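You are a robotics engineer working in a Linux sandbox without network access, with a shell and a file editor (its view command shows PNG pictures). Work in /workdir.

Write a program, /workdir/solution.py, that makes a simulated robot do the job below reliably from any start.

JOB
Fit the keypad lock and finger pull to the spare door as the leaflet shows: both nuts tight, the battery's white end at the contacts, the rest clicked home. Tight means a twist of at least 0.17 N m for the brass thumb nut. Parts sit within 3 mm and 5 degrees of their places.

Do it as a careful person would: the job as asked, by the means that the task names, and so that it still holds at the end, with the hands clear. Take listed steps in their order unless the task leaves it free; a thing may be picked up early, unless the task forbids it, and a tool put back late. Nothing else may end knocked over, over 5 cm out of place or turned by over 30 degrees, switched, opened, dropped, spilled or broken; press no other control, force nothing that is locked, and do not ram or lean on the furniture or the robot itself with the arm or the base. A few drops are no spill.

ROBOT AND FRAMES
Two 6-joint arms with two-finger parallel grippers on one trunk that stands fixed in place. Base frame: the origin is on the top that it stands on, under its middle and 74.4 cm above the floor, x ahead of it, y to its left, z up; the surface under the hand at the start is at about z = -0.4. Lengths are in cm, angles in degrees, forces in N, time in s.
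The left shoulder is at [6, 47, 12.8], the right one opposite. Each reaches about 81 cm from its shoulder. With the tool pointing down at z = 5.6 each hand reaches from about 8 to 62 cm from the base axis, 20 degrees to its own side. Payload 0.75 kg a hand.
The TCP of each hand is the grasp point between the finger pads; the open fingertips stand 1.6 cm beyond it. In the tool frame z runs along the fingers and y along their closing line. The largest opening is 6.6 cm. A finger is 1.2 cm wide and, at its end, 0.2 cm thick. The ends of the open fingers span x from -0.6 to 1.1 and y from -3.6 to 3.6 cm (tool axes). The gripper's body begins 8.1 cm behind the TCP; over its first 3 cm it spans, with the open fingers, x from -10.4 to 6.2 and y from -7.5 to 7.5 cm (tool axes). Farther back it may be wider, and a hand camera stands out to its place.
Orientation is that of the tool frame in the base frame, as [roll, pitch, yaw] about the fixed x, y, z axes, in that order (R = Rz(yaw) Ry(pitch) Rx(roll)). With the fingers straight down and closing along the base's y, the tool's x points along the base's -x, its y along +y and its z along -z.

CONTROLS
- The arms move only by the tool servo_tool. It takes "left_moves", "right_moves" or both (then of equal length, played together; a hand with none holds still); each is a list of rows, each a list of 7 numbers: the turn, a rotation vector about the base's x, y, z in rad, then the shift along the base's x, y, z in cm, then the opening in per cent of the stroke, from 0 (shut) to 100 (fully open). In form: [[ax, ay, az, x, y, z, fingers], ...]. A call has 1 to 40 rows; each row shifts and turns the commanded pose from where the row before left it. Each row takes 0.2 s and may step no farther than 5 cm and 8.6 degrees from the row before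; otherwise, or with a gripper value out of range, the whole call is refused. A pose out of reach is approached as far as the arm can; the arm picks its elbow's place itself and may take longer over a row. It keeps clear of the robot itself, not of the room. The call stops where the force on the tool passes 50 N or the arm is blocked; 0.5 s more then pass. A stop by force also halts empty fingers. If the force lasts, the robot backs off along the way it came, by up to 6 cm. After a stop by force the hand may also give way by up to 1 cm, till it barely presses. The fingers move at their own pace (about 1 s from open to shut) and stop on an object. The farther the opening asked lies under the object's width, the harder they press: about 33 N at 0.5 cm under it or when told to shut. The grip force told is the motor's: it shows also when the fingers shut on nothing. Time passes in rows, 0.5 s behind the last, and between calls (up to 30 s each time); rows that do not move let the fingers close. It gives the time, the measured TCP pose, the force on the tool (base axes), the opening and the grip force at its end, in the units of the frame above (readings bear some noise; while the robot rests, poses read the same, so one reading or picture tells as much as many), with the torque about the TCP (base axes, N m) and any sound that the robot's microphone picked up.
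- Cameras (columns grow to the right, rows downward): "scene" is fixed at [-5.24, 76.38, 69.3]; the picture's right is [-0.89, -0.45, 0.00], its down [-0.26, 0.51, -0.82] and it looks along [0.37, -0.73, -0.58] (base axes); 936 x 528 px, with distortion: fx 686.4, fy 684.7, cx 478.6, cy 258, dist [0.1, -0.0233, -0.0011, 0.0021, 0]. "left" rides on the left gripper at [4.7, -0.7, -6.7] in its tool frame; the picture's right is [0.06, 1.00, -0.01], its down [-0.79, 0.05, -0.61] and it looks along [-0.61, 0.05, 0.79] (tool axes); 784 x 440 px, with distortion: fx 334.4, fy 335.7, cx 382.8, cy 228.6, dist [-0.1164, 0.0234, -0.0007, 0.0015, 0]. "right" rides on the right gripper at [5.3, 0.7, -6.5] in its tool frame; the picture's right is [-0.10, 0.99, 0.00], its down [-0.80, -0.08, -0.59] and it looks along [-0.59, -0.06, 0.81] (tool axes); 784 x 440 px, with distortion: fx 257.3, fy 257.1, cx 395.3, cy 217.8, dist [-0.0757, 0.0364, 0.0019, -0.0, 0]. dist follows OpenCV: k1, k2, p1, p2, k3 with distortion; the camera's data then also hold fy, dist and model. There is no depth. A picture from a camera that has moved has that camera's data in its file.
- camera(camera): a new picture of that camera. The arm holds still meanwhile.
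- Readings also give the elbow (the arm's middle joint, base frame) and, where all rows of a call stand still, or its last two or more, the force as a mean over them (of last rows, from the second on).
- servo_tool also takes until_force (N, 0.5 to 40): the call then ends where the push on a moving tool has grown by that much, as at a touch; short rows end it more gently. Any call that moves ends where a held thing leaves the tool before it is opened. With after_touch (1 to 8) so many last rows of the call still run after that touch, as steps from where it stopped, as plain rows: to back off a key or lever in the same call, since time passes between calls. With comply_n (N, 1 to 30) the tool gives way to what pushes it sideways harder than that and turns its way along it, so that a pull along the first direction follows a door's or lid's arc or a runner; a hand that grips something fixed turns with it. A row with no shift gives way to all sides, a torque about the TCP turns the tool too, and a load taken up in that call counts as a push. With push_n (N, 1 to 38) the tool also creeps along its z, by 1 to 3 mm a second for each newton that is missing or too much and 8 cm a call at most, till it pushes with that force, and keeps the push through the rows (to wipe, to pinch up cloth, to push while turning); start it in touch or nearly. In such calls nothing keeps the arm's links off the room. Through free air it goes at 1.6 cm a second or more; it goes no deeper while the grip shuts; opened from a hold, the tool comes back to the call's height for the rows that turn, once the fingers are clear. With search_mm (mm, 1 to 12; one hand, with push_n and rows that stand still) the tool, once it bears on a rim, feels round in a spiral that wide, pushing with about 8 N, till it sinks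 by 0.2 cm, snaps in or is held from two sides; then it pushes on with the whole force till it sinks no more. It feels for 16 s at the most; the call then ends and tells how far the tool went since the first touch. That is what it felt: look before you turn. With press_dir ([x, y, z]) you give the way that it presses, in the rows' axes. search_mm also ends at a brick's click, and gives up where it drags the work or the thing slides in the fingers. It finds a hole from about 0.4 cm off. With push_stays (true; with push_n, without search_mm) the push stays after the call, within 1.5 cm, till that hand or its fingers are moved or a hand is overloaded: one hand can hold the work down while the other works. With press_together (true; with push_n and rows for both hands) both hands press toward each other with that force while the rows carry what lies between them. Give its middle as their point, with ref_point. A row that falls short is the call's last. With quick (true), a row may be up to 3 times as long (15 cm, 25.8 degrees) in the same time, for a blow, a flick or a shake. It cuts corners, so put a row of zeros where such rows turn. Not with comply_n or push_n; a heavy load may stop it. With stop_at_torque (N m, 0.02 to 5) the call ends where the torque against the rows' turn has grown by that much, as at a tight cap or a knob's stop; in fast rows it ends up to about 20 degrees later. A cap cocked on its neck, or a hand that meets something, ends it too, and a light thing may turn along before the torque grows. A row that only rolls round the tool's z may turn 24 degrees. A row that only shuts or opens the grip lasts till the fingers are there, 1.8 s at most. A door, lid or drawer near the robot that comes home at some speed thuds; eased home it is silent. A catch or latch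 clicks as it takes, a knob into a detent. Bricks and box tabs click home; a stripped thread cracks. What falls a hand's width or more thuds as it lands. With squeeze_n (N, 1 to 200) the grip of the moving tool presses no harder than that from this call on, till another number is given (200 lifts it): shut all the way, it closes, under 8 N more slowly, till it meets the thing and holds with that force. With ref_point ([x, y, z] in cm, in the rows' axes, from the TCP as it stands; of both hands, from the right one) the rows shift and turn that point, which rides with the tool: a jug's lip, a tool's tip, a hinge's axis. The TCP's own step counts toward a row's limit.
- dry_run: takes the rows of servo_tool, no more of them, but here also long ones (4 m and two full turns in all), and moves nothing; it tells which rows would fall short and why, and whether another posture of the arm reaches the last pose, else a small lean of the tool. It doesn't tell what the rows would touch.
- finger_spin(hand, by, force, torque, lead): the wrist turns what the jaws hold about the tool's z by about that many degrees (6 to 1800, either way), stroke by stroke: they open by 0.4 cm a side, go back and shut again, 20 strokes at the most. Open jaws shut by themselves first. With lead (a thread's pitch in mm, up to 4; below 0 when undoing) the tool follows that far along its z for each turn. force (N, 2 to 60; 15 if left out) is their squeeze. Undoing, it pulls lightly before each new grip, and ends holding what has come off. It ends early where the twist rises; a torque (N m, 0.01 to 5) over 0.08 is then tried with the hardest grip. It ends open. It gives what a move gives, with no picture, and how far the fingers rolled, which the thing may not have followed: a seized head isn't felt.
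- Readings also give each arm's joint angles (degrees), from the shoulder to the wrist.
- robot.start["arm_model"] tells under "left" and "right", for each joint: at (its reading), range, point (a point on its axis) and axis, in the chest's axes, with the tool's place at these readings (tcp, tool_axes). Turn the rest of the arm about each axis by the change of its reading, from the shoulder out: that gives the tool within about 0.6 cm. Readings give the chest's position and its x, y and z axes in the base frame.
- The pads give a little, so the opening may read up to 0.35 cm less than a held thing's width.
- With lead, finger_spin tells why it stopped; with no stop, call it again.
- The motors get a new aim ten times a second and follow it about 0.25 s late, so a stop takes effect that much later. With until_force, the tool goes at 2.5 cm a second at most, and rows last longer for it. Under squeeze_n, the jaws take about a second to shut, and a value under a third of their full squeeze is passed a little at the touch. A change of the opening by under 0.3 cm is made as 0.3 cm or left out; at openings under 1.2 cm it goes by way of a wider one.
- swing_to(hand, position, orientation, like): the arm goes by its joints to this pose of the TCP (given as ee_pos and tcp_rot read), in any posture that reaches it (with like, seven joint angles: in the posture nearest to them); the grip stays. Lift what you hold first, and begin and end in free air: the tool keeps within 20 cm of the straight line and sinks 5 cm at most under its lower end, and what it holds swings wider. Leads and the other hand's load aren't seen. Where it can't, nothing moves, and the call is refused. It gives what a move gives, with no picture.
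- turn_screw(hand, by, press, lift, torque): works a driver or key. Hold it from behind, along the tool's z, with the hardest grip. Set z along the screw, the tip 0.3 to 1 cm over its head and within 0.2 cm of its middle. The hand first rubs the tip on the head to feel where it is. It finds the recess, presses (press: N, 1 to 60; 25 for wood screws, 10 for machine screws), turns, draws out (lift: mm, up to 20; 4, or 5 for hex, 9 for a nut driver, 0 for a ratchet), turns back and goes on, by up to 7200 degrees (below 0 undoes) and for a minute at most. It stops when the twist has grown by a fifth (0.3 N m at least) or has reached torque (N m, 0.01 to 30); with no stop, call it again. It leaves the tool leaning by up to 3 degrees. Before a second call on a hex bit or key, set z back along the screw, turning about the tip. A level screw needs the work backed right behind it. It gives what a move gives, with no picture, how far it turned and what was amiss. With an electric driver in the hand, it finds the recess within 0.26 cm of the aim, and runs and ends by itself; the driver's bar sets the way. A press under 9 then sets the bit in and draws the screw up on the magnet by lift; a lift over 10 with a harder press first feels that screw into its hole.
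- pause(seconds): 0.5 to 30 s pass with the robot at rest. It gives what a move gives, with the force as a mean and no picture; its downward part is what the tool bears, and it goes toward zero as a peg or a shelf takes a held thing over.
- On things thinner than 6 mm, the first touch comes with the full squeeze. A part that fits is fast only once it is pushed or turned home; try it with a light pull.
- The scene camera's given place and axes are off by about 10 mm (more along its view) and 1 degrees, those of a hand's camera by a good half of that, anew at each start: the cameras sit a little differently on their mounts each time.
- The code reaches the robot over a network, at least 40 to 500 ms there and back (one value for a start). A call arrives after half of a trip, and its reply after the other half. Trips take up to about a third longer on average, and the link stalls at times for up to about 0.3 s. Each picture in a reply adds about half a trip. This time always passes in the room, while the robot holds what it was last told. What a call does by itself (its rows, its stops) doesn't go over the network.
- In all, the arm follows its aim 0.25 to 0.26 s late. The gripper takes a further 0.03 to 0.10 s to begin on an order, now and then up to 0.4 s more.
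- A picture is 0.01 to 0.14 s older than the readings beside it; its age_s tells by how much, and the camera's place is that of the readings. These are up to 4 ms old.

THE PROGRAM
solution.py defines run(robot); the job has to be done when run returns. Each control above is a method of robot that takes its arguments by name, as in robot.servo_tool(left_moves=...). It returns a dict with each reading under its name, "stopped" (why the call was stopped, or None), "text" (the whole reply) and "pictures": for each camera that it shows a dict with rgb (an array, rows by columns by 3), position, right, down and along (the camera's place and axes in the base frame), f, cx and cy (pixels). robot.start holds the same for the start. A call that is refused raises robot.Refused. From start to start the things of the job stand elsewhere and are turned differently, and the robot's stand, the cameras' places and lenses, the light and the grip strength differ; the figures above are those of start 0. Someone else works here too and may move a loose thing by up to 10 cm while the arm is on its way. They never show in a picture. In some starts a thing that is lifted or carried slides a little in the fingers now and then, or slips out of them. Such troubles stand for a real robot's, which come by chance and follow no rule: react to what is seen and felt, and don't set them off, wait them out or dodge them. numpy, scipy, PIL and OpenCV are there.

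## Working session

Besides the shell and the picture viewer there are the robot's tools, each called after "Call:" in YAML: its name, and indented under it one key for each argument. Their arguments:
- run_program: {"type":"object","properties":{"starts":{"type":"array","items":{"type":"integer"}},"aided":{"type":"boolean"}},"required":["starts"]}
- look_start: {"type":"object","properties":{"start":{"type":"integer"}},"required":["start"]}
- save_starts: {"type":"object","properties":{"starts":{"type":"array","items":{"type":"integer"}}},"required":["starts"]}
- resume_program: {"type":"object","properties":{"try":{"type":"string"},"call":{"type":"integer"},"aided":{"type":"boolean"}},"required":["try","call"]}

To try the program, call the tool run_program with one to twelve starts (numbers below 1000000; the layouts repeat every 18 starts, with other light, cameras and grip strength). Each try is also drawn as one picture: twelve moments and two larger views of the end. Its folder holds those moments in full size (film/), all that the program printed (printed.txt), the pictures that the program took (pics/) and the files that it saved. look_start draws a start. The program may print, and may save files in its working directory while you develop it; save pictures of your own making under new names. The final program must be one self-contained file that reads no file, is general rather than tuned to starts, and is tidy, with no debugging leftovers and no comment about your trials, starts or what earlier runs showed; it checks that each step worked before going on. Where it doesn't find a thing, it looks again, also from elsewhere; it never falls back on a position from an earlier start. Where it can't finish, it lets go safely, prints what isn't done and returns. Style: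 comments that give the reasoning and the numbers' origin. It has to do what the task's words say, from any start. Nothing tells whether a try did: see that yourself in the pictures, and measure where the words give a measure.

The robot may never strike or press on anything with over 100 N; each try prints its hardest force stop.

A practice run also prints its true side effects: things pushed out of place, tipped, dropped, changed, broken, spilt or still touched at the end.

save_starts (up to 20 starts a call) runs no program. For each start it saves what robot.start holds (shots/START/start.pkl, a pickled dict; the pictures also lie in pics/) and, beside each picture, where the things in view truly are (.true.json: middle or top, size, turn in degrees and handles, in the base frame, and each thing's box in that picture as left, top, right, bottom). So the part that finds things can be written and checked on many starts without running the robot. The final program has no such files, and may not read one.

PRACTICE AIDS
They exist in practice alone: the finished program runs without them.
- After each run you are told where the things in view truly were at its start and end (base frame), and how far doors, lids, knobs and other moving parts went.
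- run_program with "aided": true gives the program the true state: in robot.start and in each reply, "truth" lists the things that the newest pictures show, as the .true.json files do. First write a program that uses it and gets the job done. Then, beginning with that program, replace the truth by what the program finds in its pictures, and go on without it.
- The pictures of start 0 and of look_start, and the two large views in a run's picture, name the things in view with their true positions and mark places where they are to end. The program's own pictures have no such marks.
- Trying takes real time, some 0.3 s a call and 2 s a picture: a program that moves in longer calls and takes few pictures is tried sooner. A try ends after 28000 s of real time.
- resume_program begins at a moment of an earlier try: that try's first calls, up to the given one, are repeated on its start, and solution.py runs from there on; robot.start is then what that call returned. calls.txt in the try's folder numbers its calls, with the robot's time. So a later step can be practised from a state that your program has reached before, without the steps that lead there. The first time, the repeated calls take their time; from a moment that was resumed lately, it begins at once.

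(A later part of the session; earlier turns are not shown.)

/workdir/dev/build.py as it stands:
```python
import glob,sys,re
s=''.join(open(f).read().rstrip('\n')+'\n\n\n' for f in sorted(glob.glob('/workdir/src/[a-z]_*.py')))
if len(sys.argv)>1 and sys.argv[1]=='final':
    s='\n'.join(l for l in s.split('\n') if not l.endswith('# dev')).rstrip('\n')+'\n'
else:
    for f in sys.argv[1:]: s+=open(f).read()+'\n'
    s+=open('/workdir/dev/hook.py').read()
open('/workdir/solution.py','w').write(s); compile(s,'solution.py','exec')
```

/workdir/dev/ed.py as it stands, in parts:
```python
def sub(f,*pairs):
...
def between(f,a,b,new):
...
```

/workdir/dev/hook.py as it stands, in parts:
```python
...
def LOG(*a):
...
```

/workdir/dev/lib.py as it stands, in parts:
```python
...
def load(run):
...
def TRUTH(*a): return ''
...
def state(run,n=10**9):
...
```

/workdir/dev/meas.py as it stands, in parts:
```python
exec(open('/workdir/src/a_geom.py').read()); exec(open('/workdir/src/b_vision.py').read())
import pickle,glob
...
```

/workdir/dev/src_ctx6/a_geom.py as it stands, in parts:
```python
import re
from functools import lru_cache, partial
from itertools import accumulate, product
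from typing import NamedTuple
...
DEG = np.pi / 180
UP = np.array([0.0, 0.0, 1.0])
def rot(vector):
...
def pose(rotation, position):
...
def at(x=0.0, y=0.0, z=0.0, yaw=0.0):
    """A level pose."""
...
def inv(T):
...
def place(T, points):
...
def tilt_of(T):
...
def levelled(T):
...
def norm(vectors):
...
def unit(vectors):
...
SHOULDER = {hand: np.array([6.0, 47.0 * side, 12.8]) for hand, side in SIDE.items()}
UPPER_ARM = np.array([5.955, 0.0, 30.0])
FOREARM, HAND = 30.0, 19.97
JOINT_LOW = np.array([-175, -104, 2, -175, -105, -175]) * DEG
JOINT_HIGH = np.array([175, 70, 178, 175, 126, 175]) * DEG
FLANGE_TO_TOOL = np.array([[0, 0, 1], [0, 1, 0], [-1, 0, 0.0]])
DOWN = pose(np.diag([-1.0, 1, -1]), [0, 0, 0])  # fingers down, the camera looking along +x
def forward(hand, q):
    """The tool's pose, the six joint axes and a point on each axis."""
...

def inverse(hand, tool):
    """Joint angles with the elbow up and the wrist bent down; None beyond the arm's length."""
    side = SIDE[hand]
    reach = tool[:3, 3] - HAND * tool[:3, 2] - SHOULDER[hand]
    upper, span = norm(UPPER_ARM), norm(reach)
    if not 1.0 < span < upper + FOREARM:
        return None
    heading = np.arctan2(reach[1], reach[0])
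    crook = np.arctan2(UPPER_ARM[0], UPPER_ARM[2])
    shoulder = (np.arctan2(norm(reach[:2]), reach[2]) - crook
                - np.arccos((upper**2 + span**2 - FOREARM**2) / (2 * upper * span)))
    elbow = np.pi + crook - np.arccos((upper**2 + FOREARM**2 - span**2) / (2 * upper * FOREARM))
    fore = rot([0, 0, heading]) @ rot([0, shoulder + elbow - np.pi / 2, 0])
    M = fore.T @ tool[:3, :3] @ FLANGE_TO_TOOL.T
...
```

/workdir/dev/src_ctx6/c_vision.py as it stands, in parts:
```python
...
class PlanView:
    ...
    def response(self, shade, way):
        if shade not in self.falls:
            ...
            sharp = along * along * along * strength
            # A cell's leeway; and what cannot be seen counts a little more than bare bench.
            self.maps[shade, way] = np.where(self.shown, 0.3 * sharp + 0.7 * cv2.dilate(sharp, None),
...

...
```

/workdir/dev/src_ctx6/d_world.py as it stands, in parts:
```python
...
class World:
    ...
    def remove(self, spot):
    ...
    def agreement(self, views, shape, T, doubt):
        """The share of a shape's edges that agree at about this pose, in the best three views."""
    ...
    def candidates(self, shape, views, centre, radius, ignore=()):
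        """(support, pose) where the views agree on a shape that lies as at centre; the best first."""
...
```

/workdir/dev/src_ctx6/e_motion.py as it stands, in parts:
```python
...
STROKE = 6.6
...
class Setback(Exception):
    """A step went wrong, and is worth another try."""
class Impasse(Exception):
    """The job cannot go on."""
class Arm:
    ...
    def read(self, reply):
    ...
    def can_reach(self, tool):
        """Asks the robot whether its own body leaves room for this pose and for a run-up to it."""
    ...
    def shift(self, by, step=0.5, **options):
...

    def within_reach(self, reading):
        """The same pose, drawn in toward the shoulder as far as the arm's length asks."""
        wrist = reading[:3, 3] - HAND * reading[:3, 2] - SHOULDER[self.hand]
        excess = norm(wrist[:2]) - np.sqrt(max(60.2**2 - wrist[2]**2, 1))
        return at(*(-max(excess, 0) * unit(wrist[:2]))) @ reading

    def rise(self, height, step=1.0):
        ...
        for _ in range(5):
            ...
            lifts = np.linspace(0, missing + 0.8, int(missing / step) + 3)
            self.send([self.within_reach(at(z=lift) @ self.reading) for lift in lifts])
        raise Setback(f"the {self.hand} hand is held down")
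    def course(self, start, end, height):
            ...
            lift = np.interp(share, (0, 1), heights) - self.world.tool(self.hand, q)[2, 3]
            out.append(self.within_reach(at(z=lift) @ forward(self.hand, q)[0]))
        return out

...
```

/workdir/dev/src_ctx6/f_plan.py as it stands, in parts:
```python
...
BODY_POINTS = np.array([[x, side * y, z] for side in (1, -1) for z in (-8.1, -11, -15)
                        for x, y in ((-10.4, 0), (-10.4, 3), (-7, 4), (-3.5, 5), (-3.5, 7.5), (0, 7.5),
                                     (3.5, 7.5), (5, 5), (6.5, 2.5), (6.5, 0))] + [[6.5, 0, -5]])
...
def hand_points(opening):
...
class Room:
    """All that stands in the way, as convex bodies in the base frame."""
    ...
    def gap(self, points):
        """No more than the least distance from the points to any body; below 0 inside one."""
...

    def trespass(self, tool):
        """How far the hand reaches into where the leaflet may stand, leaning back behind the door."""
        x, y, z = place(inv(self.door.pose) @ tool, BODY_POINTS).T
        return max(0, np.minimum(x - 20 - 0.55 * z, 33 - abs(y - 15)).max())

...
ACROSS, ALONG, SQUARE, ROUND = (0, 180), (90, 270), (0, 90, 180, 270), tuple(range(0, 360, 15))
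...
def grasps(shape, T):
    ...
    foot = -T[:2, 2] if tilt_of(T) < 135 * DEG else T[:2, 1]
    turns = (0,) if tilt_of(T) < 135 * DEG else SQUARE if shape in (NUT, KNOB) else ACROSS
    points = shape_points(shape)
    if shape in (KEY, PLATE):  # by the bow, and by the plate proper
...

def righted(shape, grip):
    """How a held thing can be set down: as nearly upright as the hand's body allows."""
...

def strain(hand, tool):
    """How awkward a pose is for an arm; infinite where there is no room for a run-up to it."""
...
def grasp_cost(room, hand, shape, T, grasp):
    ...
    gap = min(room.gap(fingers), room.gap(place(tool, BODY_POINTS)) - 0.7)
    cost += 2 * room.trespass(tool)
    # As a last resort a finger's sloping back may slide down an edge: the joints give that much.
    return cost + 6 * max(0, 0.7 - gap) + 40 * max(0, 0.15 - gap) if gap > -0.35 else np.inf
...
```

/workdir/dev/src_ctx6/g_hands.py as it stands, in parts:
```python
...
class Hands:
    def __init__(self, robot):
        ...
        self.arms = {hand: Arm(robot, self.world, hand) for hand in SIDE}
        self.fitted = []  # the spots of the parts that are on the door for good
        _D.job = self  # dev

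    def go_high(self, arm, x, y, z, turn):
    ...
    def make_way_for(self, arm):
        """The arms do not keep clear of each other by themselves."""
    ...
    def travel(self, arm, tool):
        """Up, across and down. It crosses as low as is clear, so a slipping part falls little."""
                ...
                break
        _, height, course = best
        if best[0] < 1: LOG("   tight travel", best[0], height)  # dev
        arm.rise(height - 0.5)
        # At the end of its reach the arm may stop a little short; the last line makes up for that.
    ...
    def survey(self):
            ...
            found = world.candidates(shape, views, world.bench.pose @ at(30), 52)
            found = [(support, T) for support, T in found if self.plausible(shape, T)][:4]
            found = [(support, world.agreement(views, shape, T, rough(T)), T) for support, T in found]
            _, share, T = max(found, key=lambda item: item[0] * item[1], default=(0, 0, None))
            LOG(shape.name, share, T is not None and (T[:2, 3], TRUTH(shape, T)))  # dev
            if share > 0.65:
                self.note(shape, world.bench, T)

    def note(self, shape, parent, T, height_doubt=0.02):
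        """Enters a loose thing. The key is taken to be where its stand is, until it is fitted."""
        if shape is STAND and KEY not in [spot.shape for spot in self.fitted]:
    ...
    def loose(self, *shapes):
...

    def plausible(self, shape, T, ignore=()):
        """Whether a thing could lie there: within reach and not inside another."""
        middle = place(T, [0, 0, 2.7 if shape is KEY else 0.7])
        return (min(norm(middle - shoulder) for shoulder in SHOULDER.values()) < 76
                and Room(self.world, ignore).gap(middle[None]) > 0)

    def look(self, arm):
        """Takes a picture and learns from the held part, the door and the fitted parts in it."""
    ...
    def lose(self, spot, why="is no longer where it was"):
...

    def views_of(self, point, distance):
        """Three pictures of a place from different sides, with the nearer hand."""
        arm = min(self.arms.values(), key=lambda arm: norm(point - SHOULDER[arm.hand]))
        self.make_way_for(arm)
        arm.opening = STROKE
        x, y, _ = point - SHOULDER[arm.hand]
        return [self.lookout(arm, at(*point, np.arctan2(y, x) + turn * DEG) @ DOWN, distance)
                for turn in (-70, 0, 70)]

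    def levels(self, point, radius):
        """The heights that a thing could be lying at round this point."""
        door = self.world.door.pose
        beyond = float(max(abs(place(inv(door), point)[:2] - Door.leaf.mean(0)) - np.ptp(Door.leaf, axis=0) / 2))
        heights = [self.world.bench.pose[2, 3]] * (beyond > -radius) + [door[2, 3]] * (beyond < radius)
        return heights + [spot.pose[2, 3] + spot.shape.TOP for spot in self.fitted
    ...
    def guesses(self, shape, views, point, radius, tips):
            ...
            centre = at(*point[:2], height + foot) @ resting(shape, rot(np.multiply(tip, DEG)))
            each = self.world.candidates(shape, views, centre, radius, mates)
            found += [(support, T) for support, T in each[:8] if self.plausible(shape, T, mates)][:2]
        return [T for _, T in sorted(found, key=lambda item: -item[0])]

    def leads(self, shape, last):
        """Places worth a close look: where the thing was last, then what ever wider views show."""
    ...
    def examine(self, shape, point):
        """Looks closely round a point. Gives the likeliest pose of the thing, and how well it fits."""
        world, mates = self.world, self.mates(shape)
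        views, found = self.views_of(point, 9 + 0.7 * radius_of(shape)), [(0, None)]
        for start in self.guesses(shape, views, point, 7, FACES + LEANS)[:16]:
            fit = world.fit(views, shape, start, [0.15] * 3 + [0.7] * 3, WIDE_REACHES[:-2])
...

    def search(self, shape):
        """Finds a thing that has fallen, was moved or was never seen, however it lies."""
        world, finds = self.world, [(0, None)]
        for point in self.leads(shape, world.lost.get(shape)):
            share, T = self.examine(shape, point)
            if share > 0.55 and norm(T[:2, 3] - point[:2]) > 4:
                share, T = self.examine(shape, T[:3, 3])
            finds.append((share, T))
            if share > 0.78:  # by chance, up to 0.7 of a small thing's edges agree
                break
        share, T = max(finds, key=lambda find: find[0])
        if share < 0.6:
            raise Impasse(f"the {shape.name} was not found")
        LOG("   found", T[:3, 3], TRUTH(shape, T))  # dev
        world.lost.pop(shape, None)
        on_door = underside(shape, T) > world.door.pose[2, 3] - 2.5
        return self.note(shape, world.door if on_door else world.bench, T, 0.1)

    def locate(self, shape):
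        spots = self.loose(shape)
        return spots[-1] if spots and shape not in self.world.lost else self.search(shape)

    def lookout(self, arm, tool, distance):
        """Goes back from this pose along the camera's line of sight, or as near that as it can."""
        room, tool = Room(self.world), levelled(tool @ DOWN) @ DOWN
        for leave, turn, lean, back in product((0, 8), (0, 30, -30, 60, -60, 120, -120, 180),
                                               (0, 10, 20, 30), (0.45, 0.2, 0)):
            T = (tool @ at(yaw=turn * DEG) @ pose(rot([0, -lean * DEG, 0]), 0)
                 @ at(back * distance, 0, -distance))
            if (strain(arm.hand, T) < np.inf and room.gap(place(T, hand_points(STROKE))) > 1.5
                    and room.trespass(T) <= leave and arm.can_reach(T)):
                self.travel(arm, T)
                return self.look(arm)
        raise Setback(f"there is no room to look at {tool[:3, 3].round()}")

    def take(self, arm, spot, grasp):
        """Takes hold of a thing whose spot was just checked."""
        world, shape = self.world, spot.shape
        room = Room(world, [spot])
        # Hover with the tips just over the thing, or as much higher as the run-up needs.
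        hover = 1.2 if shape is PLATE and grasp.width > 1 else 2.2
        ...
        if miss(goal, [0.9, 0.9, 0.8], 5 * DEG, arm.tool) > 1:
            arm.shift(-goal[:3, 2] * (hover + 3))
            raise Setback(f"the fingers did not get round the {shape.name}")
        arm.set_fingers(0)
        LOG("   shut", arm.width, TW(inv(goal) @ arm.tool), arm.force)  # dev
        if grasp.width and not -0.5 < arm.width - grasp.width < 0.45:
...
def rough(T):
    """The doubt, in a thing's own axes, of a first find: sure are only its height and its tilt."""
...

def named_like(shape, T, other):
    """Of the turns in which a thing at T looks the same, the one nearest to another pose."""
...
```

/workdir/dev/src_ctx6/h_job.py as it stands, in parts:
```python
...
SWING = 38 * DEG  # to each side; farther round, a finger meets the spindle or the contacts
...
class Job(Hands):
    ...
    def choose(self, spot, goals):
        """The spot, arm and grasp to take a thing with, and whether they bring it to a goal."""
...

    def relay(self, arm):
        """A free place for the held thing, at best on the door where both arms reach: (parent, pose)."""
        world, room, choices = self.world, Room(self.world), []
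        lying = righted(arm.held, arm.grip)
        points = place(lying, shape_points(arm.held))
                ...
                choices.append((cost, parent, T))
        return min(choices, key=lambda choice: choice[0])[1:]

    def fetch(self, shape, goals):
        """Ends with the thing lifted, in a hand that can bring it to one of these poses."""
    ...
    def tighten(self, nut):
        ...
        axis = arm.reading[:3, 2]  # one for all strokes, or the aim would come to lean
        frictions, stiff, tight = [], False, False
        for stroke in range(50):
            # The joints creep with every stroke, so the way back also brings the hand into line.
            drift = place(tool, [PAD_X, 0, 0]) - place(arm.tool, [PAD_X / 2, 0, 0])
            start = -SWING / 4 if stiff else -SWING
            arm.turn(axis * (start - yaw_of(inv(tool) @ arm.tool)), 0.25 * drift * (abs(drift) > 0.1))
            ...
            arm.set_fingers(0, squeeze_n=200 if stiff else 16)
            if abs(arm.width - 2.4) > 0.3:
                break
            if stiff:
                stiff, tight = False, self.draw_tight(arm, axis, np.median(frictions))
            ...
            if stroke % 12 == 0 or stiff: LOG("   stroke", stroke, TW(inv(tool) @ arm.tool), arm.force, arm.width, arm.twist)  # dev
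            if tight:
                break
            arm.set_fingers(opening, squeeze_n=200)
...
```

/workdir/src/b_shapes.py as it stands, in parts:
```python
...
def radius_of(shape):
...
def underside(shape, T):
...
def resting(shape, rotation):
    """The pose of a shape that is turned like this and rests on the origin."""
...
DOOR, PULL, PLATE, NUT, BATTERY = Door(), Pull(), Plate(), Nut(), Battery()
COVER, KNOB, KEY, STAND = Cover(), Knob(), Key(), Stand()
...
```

View /workdir/dev/m.jpg

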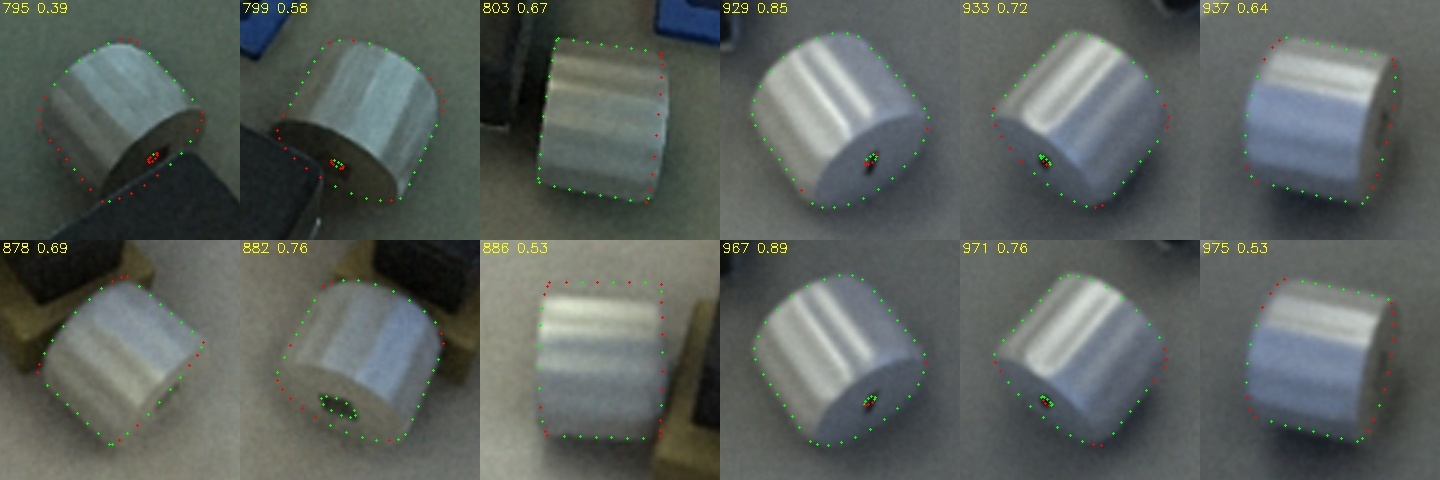

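```bash
cd /workdir && cat > dev/e1.py <<'E'
exec(open('/workdir/dev/ed.py').read())
sub('c_vision.py','# A cell\'s leeway; and what cannot be seen counts a little more than bare bench.','# A cell\'s leeway; and what cannot be seen counts about as much as clutter does.')
sub('e_motion.py','''    def within_reach(self, reading):
        """The same pose, drawn in toward the shoulder as far as the arm's length asks."""
        wrist = reading[:3, 3] - HAND * reading[:3, 2] - SHOULDER[self.hand]
        excess = norm(wrist[:2]) - np.sqrt(max(60.2**2 - wrist[2]**2, 1))
        return at(*(-max(excess, 0) * unit(wrist[:2]))) @ reading
''','''    def within_reach(self, reading, spare):
        """The same pose, drawn in toward the shoulder till so much of the arm's length is left."""
        wrist = reading[:3, 3] - HAND * reading[:3, 2] - SHOULDER[self.hand]
        excess = norm(wrist[:2]) - np.sqrt(max((ARM_LENGTH - spare)**2 - wrist[2]**2, 1))
        return at(*(-max(excess, 0) * unit(wrist[:2]))) @ reading
''',
'self.within_reach(at(z=lift) @ self.reading)','self.within_reach(at(z=lift) @ self.reading, 0.4)',
'''            out.append(self.within_reach(at(z=lift) @ forward(self.hand, q)[0]))
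''','''            # On the way the aim runs up to a centimetre ahead, and it too must stay within reach.
            spare = np.interp(share, (0, 0.1, 0.9, 1), (0.4, 1.5, 1.5, 0.4))
            out.append(self.within_reach(at(z=lift) @ forward(self.hand, q)[0], spare))
''')
sub('a_geom.py','FOREARM, HAND = 30.0, 19.97\n','FOREARM, HAND = 30.0, 19.97\nARM_LENGTH = np.linalg.norm(UPPER_ARM) + FOREARM\n','if not 1.0 < span < upper + FOREARM:','if not 1.0 < span < ARM_LENGTH:',
'def inverse(hand, tool):','''def length_left(hand, tool):
    """How much farther the arm could stretch than it does for this pose."""
    return ARM_LENGTH - norm(place(tool, [0, 0, -HAND]) - SHOULDER[hand])


def inverse(hand, tool):''')
sub('f_plan.py','''    def trespass(self, tool):
        """How far the hand reaches into where the leaflet may stand, leaning back behind the door."""
        x, y, z = place(inv(self.door.pose) @ tool, BODY_POINTS).T
''','''    def trespass(self, points):
        """How far the points reach into where the leaflet may stand, leaning back behind the door."""
        x, y, z = place(inv(self.door.pose), points).T
''','''    cost += 2 * room.trespass(tool)
''','''    cost += 2 * room.trespass(fingers) + 30 * max(0, 0.6 - length_left(hand, tool @ at(z=-3)))
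''','''    turns = (0,) if tilt_of(T) < 135 * DEG else SQUARE if shape in (NUT, KNOB) else ACROSS
''','''    turns = (0,) if tilt_of(T) < 135 * DEG else ALONG if shape is PULL else SQUARE
''')
between('f_plan.py','def righted(','def strain(','''def righted(shape, grip, most):
    """How a held thing can be set down: as nearly upright as the hand's body and this turn allow."""
    hanging = DOWN @ grip
    axis = unit(np.cross(hanging[:3, 2], UP))
    for turn in np.linspace(min(tilt_of(hanging), most), 0, 20):
        lying = resting(shape, rot(axis * turn) @ hanging[:3, :3])
        if place(lying @ inv(grip), BODY_POINTS)[:, 2].min() > 1:
            break
    return lying


''')
sub('g_hands.py','''        self.fitted = []  # the spots of the parts that are on the door for good
''','''        self.fitted = []  # the spots of the parts that are on the door for good
        self.unproven = []  # where searches have ended since the fingers last got hold of a thing
''','''        _, height, course = best
        if best[0] < 1: LOG("   tight travel", best[0], height)  # dev
''','''        gap, height, course = best
        if gap < 1: LOG("   tight travel", gap, height)  # dev
        if gap < min(room.gap(place(at(z=height - arm.tool[2, 3]) @ arm.tool, points)), 0.5) - 0.5:
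            raise Setback(f"the {arm.hand} hand has no free way to {tool[:3, 3].round()}")
''','''            found = [(support, T) for support, T in found if self.plausible(shape, T)][:4]
            found = [(support, world.agreement(views, shape, T, rough(T)), T) for support, T in found]
            _, share, T = max(found, key=lambda item: item[0] * item[1], default=(0, 0, None))
            LOG(shape.name, share, T is not None and (T[:2, 3], TRUTH(shape, T)))  # dev
            if share > 0.65:
                self.note(shape, world.bench, T)
''','''            found = [(support, T) for support, T in found if self.plausible(shape, T)]
            for batch in found[:4], found[4:16]:  # a half hidden thing has little support
                rated = [(support, world.agreement(views, shape, T, rough(T)), T) for support, T in batch]
                _, share, T = max(rated, key=lambda item: item[0] * (item[1] - 0.5), default=(0, 0, None))
                LOG(shape.name, share, T is not None and (T[:2, 3], TRUTH(shape, T)))  # dev
                if share > 0.65:
                    self.note(shape, world.bench, T)
                    break
''')
between('g_hands.py','    def plausible(','    def look(','''    def plausible(self, shape, T, ignore=()):
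        """Whether a thing could lie there: within reach, and neither in another nor on the leaflet."""
        room, middle = Room(self.world, ignore), place(T, [[0, 0, 2.7 if shape is KEY else 0.7]])
        return (min(norm(middle[0] - shoulder) for shoulder in SHOULDER.values()) < 76
                and room.gap(middle) > 0 and room.trespass(middle) < 3.5 and can_stay(shape, T))

''')
sub('g_hands.py','''            each = self.world.candidates(shape, views, centre, radius, mates)
            found += [(support, T) for support, T in each[:8] if self.plausible(shape, T, mates)][:2]
''','''            if can_stay(shape, centre):
                each = self.world.candidates(shape, views, centre, radius, mates)[:30]
                found += [(support, T) for support, T in each if self.plausible(shape, T, mates)][:2]
''','def named_like(','''def can_stay(shape, T):
    """The plate is too flat to stay on an edge, and on edge any straight line would pass for it."""
    return shape is not PLATE or tilt_of(T) < 30 * DEG


def named_like(''','''        views, found = self.views_of(point, 9 + 0.7 * radius_of(shape)), [(0, None)]
''','''        views, found = self.views_of(point, 9 + 0.7 * radius_of(shape)), [(0, at(*point))]
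''')
between('g_hands.py','    def views_of(','    def levels(','''    def views_of(self, point, distance):
        """Pictures of a place from up to three sides, with the nearer hand."""
        arm = min(self.arms.values(), key=lambda arm: norm(point - SHOULDER[arm.hand]))
        self.make_way_for(arm)
        arm.opening = STROKE
        x, y, _ = point - SHOULDER[arm.hand]
        views = []
        for turn in (-70, 0, 70):
            with suppress(Setback):  # a side that cannot be reached is done without
                tool = at(*point, np.arctan2(y, x) + turn * DEG) @ DOWN
                views.append(self.lookout(arm, tool, distance))
        return views

''')
between('g_hands.py','    def search(','    def take(','''    def search(self, shape):
        """Finds a thing that has fallen, was moved or was never seen, however it lies."""
        world, finds = self.world, [(0, 0, None)]
        last = world.lost.get(shape)
        for point in self.leads(shape, last):
            share, T = self.examine(shape, point)
            if share > 0.55 and norm(T[:2, 3] - point[:2]) > 4:
                share, T = self.examine(shape, T[:3, 3])
            # By chance up to 0.7 of a small thing's edges agree: so the place has to be likely too.
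            away = 15 if last is None else min(norm((T - last)[:2, 3]), 15)
            repeats = sum(norm(T[:2, 3] - other) < 4 for other in self.unproven)
            finds.append((share - 0.008 * away - 0.05 * repeats, share, T))
            if finds[-1][0] > 0.67:
                break
        _, share, T = max(finds, key=lambda find: find[0])
        if share < (0.7 if last is None else 0.58):
            raise Impasse(f"the {shape.name} was not found")
        if last is not None and max(tilt_of(T), tilt_of(last)) < 20 * DEG:
            T = named_like(shape, T, last)
        LOG("   found", T[:3, 3], TRUTH(shape, T))  # dev
        self.unproven.append(T[:2, 3])
        world.lost.pop(shape, None)
        on_door = underside(shape, T) > world.door.pose[2, 3] - 2.5
        return self.note(shape, world.door if on_door else world.bench, T, 0.1)

    def locate(self, shape):
        if shape is KEY and STAND in self.world.lost:
            self.search(STAND)
        spots = self.loose(shape)
        return spots[-1] if spots and shape not in self.world.lost else self.search(shape)

    def lookout(self, arm, tool, distance):
        """Goes back from this pose along the camera's line of sight, or as near that as it can."""
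        room, tool = Room(self.world), levelled(tool @ DOWN) @ DOWN
        for (leave, spare), turn, lean, back in product(
                ((0, 1.3), (3, 0.7)), (0, 30, -30, 60, -60, 120, -120, 180), (0, 10, 20, 30), (0.45, 0.2, 0)):
            T = (tool @ at(yaw=turn * DEG) @ pose(rot([0, -lean * DEG, 0]), 0)
                 @ at(back * distance, 0, -distance))
            hand = place(T, hand_points(STROKE))
            if (length_left(arm.hand, T) > spare and strain(arm.hand, T) < np.inf
                    and room.gap(hand) > 1.5 and room.trespass(hand) <= leave and arm.can_reach(T)):
                self.travel(arm, T)
                return self.look(arm)
        raise Setback(f"there is no room to look at {tool[:3, 3].round()}")

''')
sub('g_hands.py','''            arm.shift(-goal[:3, 2] * (hover + 3))
            raise Setback(f"the fingers missed the {shape.name}")
''','''            arm.shift(-goal[:3, 2] * (hover + 3))
            self.lose(spot, "was missed by the fingers")
        self.unproven = []
''')
sub('a_geom.py','import re\n','import re\nfrom contextlib import suppress\n')
sub('h_job.py','''    def relay(self, arm):''','''    def relay(self, arm, most=70 * DEG):''','righted(arm.held, arm.grip)','righted(arm.held, arm.grip, most)',
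'''        return min(choices, key=lambda choice: choice[0])[1:]

    def fetch''','''        return min(choices, key=lambda choice: choice[0])[1:] if choices else self.relay(arm, 0.8 * most)

    def fetch''',
'''        frictions, stiff, tight = [], False, False
        for stroke in range(50):''','''        frictions, back, stiff, tight = [], SWING, False, False
        for stroke in range(60):''','start = -SWING / 4 if stiff else -SWING','start = -back / 4 if stiff else -back',
'''            if abs(arm.width - 2.4) > 0.3:
                break
            if stiff:''','''            if abs(arm.width - 2.4) > 0.3:  # a finger has caught on the spindle or the contacts
                back -= 7 * DEG
            elif stiff:''','''            if tight:
                break''','''            if tight or back < 0:
                break''')
E
python dev/e1.py && python dev/build.py && cat dev/layouts.py
```

```text
import json,re
DOORS={0:(35.0,0.9,.25),1:(35.93,-.36,-.02),2:(32.72,.42,-.21),4:(31,6.9,.087),6:(36.07,-6.42,-.13),9:(37.44,-4.65,-.14),15:(37.9,.55,-.02)}
for d in glob.glob('/workdir/runs/012_*'):
    m=re.search(r'True \[(.*?)\]',open(d+'/log.txt').read())
    if m: v=list(map(float,m[1].split())); DOORS[int(d.split('start')[1])]=(v[0],v[1],v[3])
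SH=dict(cover=COVER,pull=PULL,plate=PLATE,stand=STAND,key=KEY,battery=BATTERY,nut=NUT,knob=KNOB)
def layout(s):
    th={}
    for f in glob.glob(f'/workdir/shots/{s}/pics/*.true.json'):
        for t in json.load(open(f))['things']: th[t['name'],tuple(t['centre'])]=t
    for f in glob.glob(f'/workdir/runs/012_start{s}/dev.pkl'):
        for v in pickle.load(open(f,'rb'))['views']:
            for t in v['truth']: th[t['name'],tuple(t['centre'])]=t
    T=tru(th.values()); W=World(); W.bench.value[2]=T['pull'][0][2,3]; x,y,a=DOORS[s]; W.door=W.add(DOOR,W.bench,W.bench.pose@at(x,y,4,a))
    for k,sh in SH.items():
        for O in T.get(k,[]): W.add(sh,W.bench,O)
    return W,T
```

```bash
cd /workdir && grep -c "unproven\|length_left\|can_stay" src/*.py && cat > dev/t2.py <<'E'
exec(open('/workdir/dev/lib.py').read())
R=['029_start18','029_start37','029_start39','029_start40','029_start41','029_start24','029_start43','029_start44','028_start27','029_start46','028_start29','028_start30','028_start31','028_start32','028_start33','029_start35']
for r in R[int(sys.argv[1])::2]:
    n=[v['n'] for v in pickle.load(open(f'/workdir/runs/{r}/dev.pkl','rb'))['views'] if v['n']>65 and 'present' in v][0]
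    J=state(r,n); W=J.world; J.tried=[]; D=W.door.pose; P=D@at(0,7.5); out=[]
    J.travel=lambda arm,T: setattr(J,'went',T); J.look=lambda arm: J.went
    for sh,G in ((PULL,D@at(z=-1.55)),(PLATE,P),(NUT,P@at(-6.6,0,1)),(NUT,P@at(6.6,0,1)),(BATTERY,P@at(1.8,0,1)),(COVER,P),(KNOB,P@at(-3.4,0,3.35)),(KEY,P@at(-3.4,0,4.8))):
        turns=np.arange(0,359,sh.period/DEG) if sh.period else (0,180,-25,25,155,205)
        try:
            sp0=J.loose(sh)[-1]; sp,arm,g,direct=J.choose(sp0,[G@at(yaw=t*DEG) for t in turns]); T=sp.pose@g.tool
            s=f"{sp.shape.name.split()[-1][:5]}:{arm.hand[0]}{'' if direct else '*'}{tilt_of(g.tool@DOWN)/DEG:.0f}"
            if length_left(arm.hand,T)<1.3: s+='(left %.1f)'%length_left(arm.hand,T)
            L=J.lookout(arm,T,7+.65*radius_of(sp.shape)); tr=Room(W).trespass(place(L,hand_points(STROKE)))
            if tr>0: s+='(tr %.1f)'%tr
            W.remove(sp0)
        except Exception as e: s=f'!!{sh.name}:{e}'
        out.append(s)
    print(int(r.split('start')[1])%18,*out,flush=True)
E
time (python dev/t2.py 0 & python dev/t2.py 1; wait) 2>&1 | cut -c1-220
```

```text
src/a_geom.py:1
src/b_shapes.py:0
src/c_vision.py:0
src/d_world.py:0
src/e_motion.py:0
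src/f_plan.py:1
src/g_hands.py:8
src/h_job.py:0
0 pull:r24(left 0.5) plate:l0 nut:r12 nut:l0 batte:r*0 cover:l12 knob:r12 stand:r*0
1 pull:r0 plate:l0 nut:r12 nut:r*0 batte:l0 cover:l0 knob:r12 stand:r*0
4 pull:r12 plate:l0 nut:r*0 nut:r*12 batte:l0 cover:l0 knob:r*0 stand:r*0
3 pull:r0 plate:l0 nut:r*0 nut:l0 batte:r*0 cover:l0 knob:r*0 stand:r*0
6 pull:r0 plate:l0 nut:r12 nut:r12 batte:l*12 cover:l0 knob:r0 key:r0
5 pull:r*0 plate:l0 nut:l0 nut:r*0 batte:l0 cover:l0 knob:r*0 stand:r*12
8 pull:r*0 plate:l0 nut:r12 nut:r*0 batte:r*0 cover:l0 knob:l0 stand:r*0
7 pull:r0 plate:l0 nut:r0 nut:r12 batte:r12 cover:l0 knob:l0 key:r12
10 pull:r0 plate:l0 nut:r12 nut:r*0 batte:l0 cover:l0 knob:l0 stand:r*0
9 pull:r0 plate:l0 nut:r0 nut:l12 batte:r*0 cover:l0 knob:r12 key:r12
12 pull:r*0 plate:l0 nut:r*0 nut:r*0 batte:r*12 cover:l0 knob:l0 stand:r*12
11 pull:r12 plate:l0 nut:r12 nut:r*0 batte:l0 cover:l0 knob:r*0 stand:r*0
14 pull:r*0 plate:l0 nut:r*0 nut:r*0 batte:r*0 cover:l0 knob:l0 stand:r*0
13 pull:r*0 plate:l0 nut:r*12 nut:r*0 batte:r*12 cover:l0 knob:l0 stand:r*0
17 pull:r0 plate:l0 nut:r12 nut:r*0 batte:l12 cover:l24 knob:r12 stand:r*0
15 pull:r0 plate:l0 nut:r12 nut:l0 batte:r*0 cover:l*0 knob:r*0 stand:r*0
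real	0m19.162s
user	0m36.780s
sys	0m0.674s
```

```bash
cd /workdir && sed -i 's/ + 30 \* max(0, 0.6 - length_left(hand, tool @ at(z=-3)))/ + 20 * max(0, 1.2 - length_left(hand, tool @ at(z=-3)))/' src/f_plan.py && python dev/t2.py 0 | head -3 | cut -c1-200; sed -n 1,20p dev/drop.py; python dev/build.py final && python -m pyflakes solution.py; grep -n "LOG\|TRUTH\|_D\.\|VIEW(" solution.py; awk 'length>100' solution.py | wc -l; awk 'length>110' solution.py | wc -l; wc -l solution.py
```

```text
0 pull:r*24 plate:l0 nut:r12 nut:l0 batte:r*0 cover:l12 knob:r12 stand:r*0
3 pull:r0 plate:l0 nut:r*0 nut:l0 batte:r*0 cover:l0 knob:r*0 stand:r*0
5 pull:r*0 plate:l0 nut:l0 nut:r*0 batte:l0 cover:l0 knob:r*0 stand:r*12
# practice only: lets parts fall during a carry
_rng=[None]; _seen={}
_travel=Hands.travel; _send=Arm.send
def _t(self,arm,tool):
    if _rng[0] is None: _rng[0]=np.random.default_rng(int(abs(arm.q).sum()*1e4)+SEED)
    arm.drop=False
    if arm.held and norm((arm.tool-tool)[:2,3])>6 and arm.held not in _seen:
        _seen[arm.held]=1; arm.drop=_rng[0].random()<PDROP.get(arm.held,0)
    try: _travel(self,arm,tool)
    finally: arm.drop=False
def _s(self,poses,**o):
    if getattr(self,'drop',False) and norm((poses[0]-poses[-1])[:2,3])>5:
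        self.drop=False; k=int(_rng[0].integers(2,len(poses)+1)); _send(self,poses[:k]); LOG('DROP',self.held.name,(self.tool@self.grip)[:3,3])
        self.robot.servo_tool(**{self.hand+'_moves':[[0]*6+[min(100,(self.width+.5)/6.6*100)]]*5})
        return _send(self,[self.reading]*3)
    return _send(self,poses,**o)
Hands.travel=_t; Arm.send=_s
SEED=1; PDROP={s:.4 for s in (PULL,PLATE,NUT,BATTERY,COVER,KNOB,KEY,STAND)}
62
7
2105 solution.pyTraceback (most recent call last):
  File "/workdir/dev/t2.py", line 18, in <module>
    print(int(r.split('start')[1])%18,*out,flush=True)
    ~~~~~^^^^^^^^^^^^^^^^^^^^^^^^^^^^^^^^^^^^^^^^^^^^^
BrokenPipeError: [Errno 32] Broken pipe
Exception ignored on flushing sys.stdout:
BrokenPipeError: [Errno 32] Broken pipe
python3.13: No module named pyflakes
```

```bash
cd /workdir && python dev/build.py
```

```text
(no output)
```

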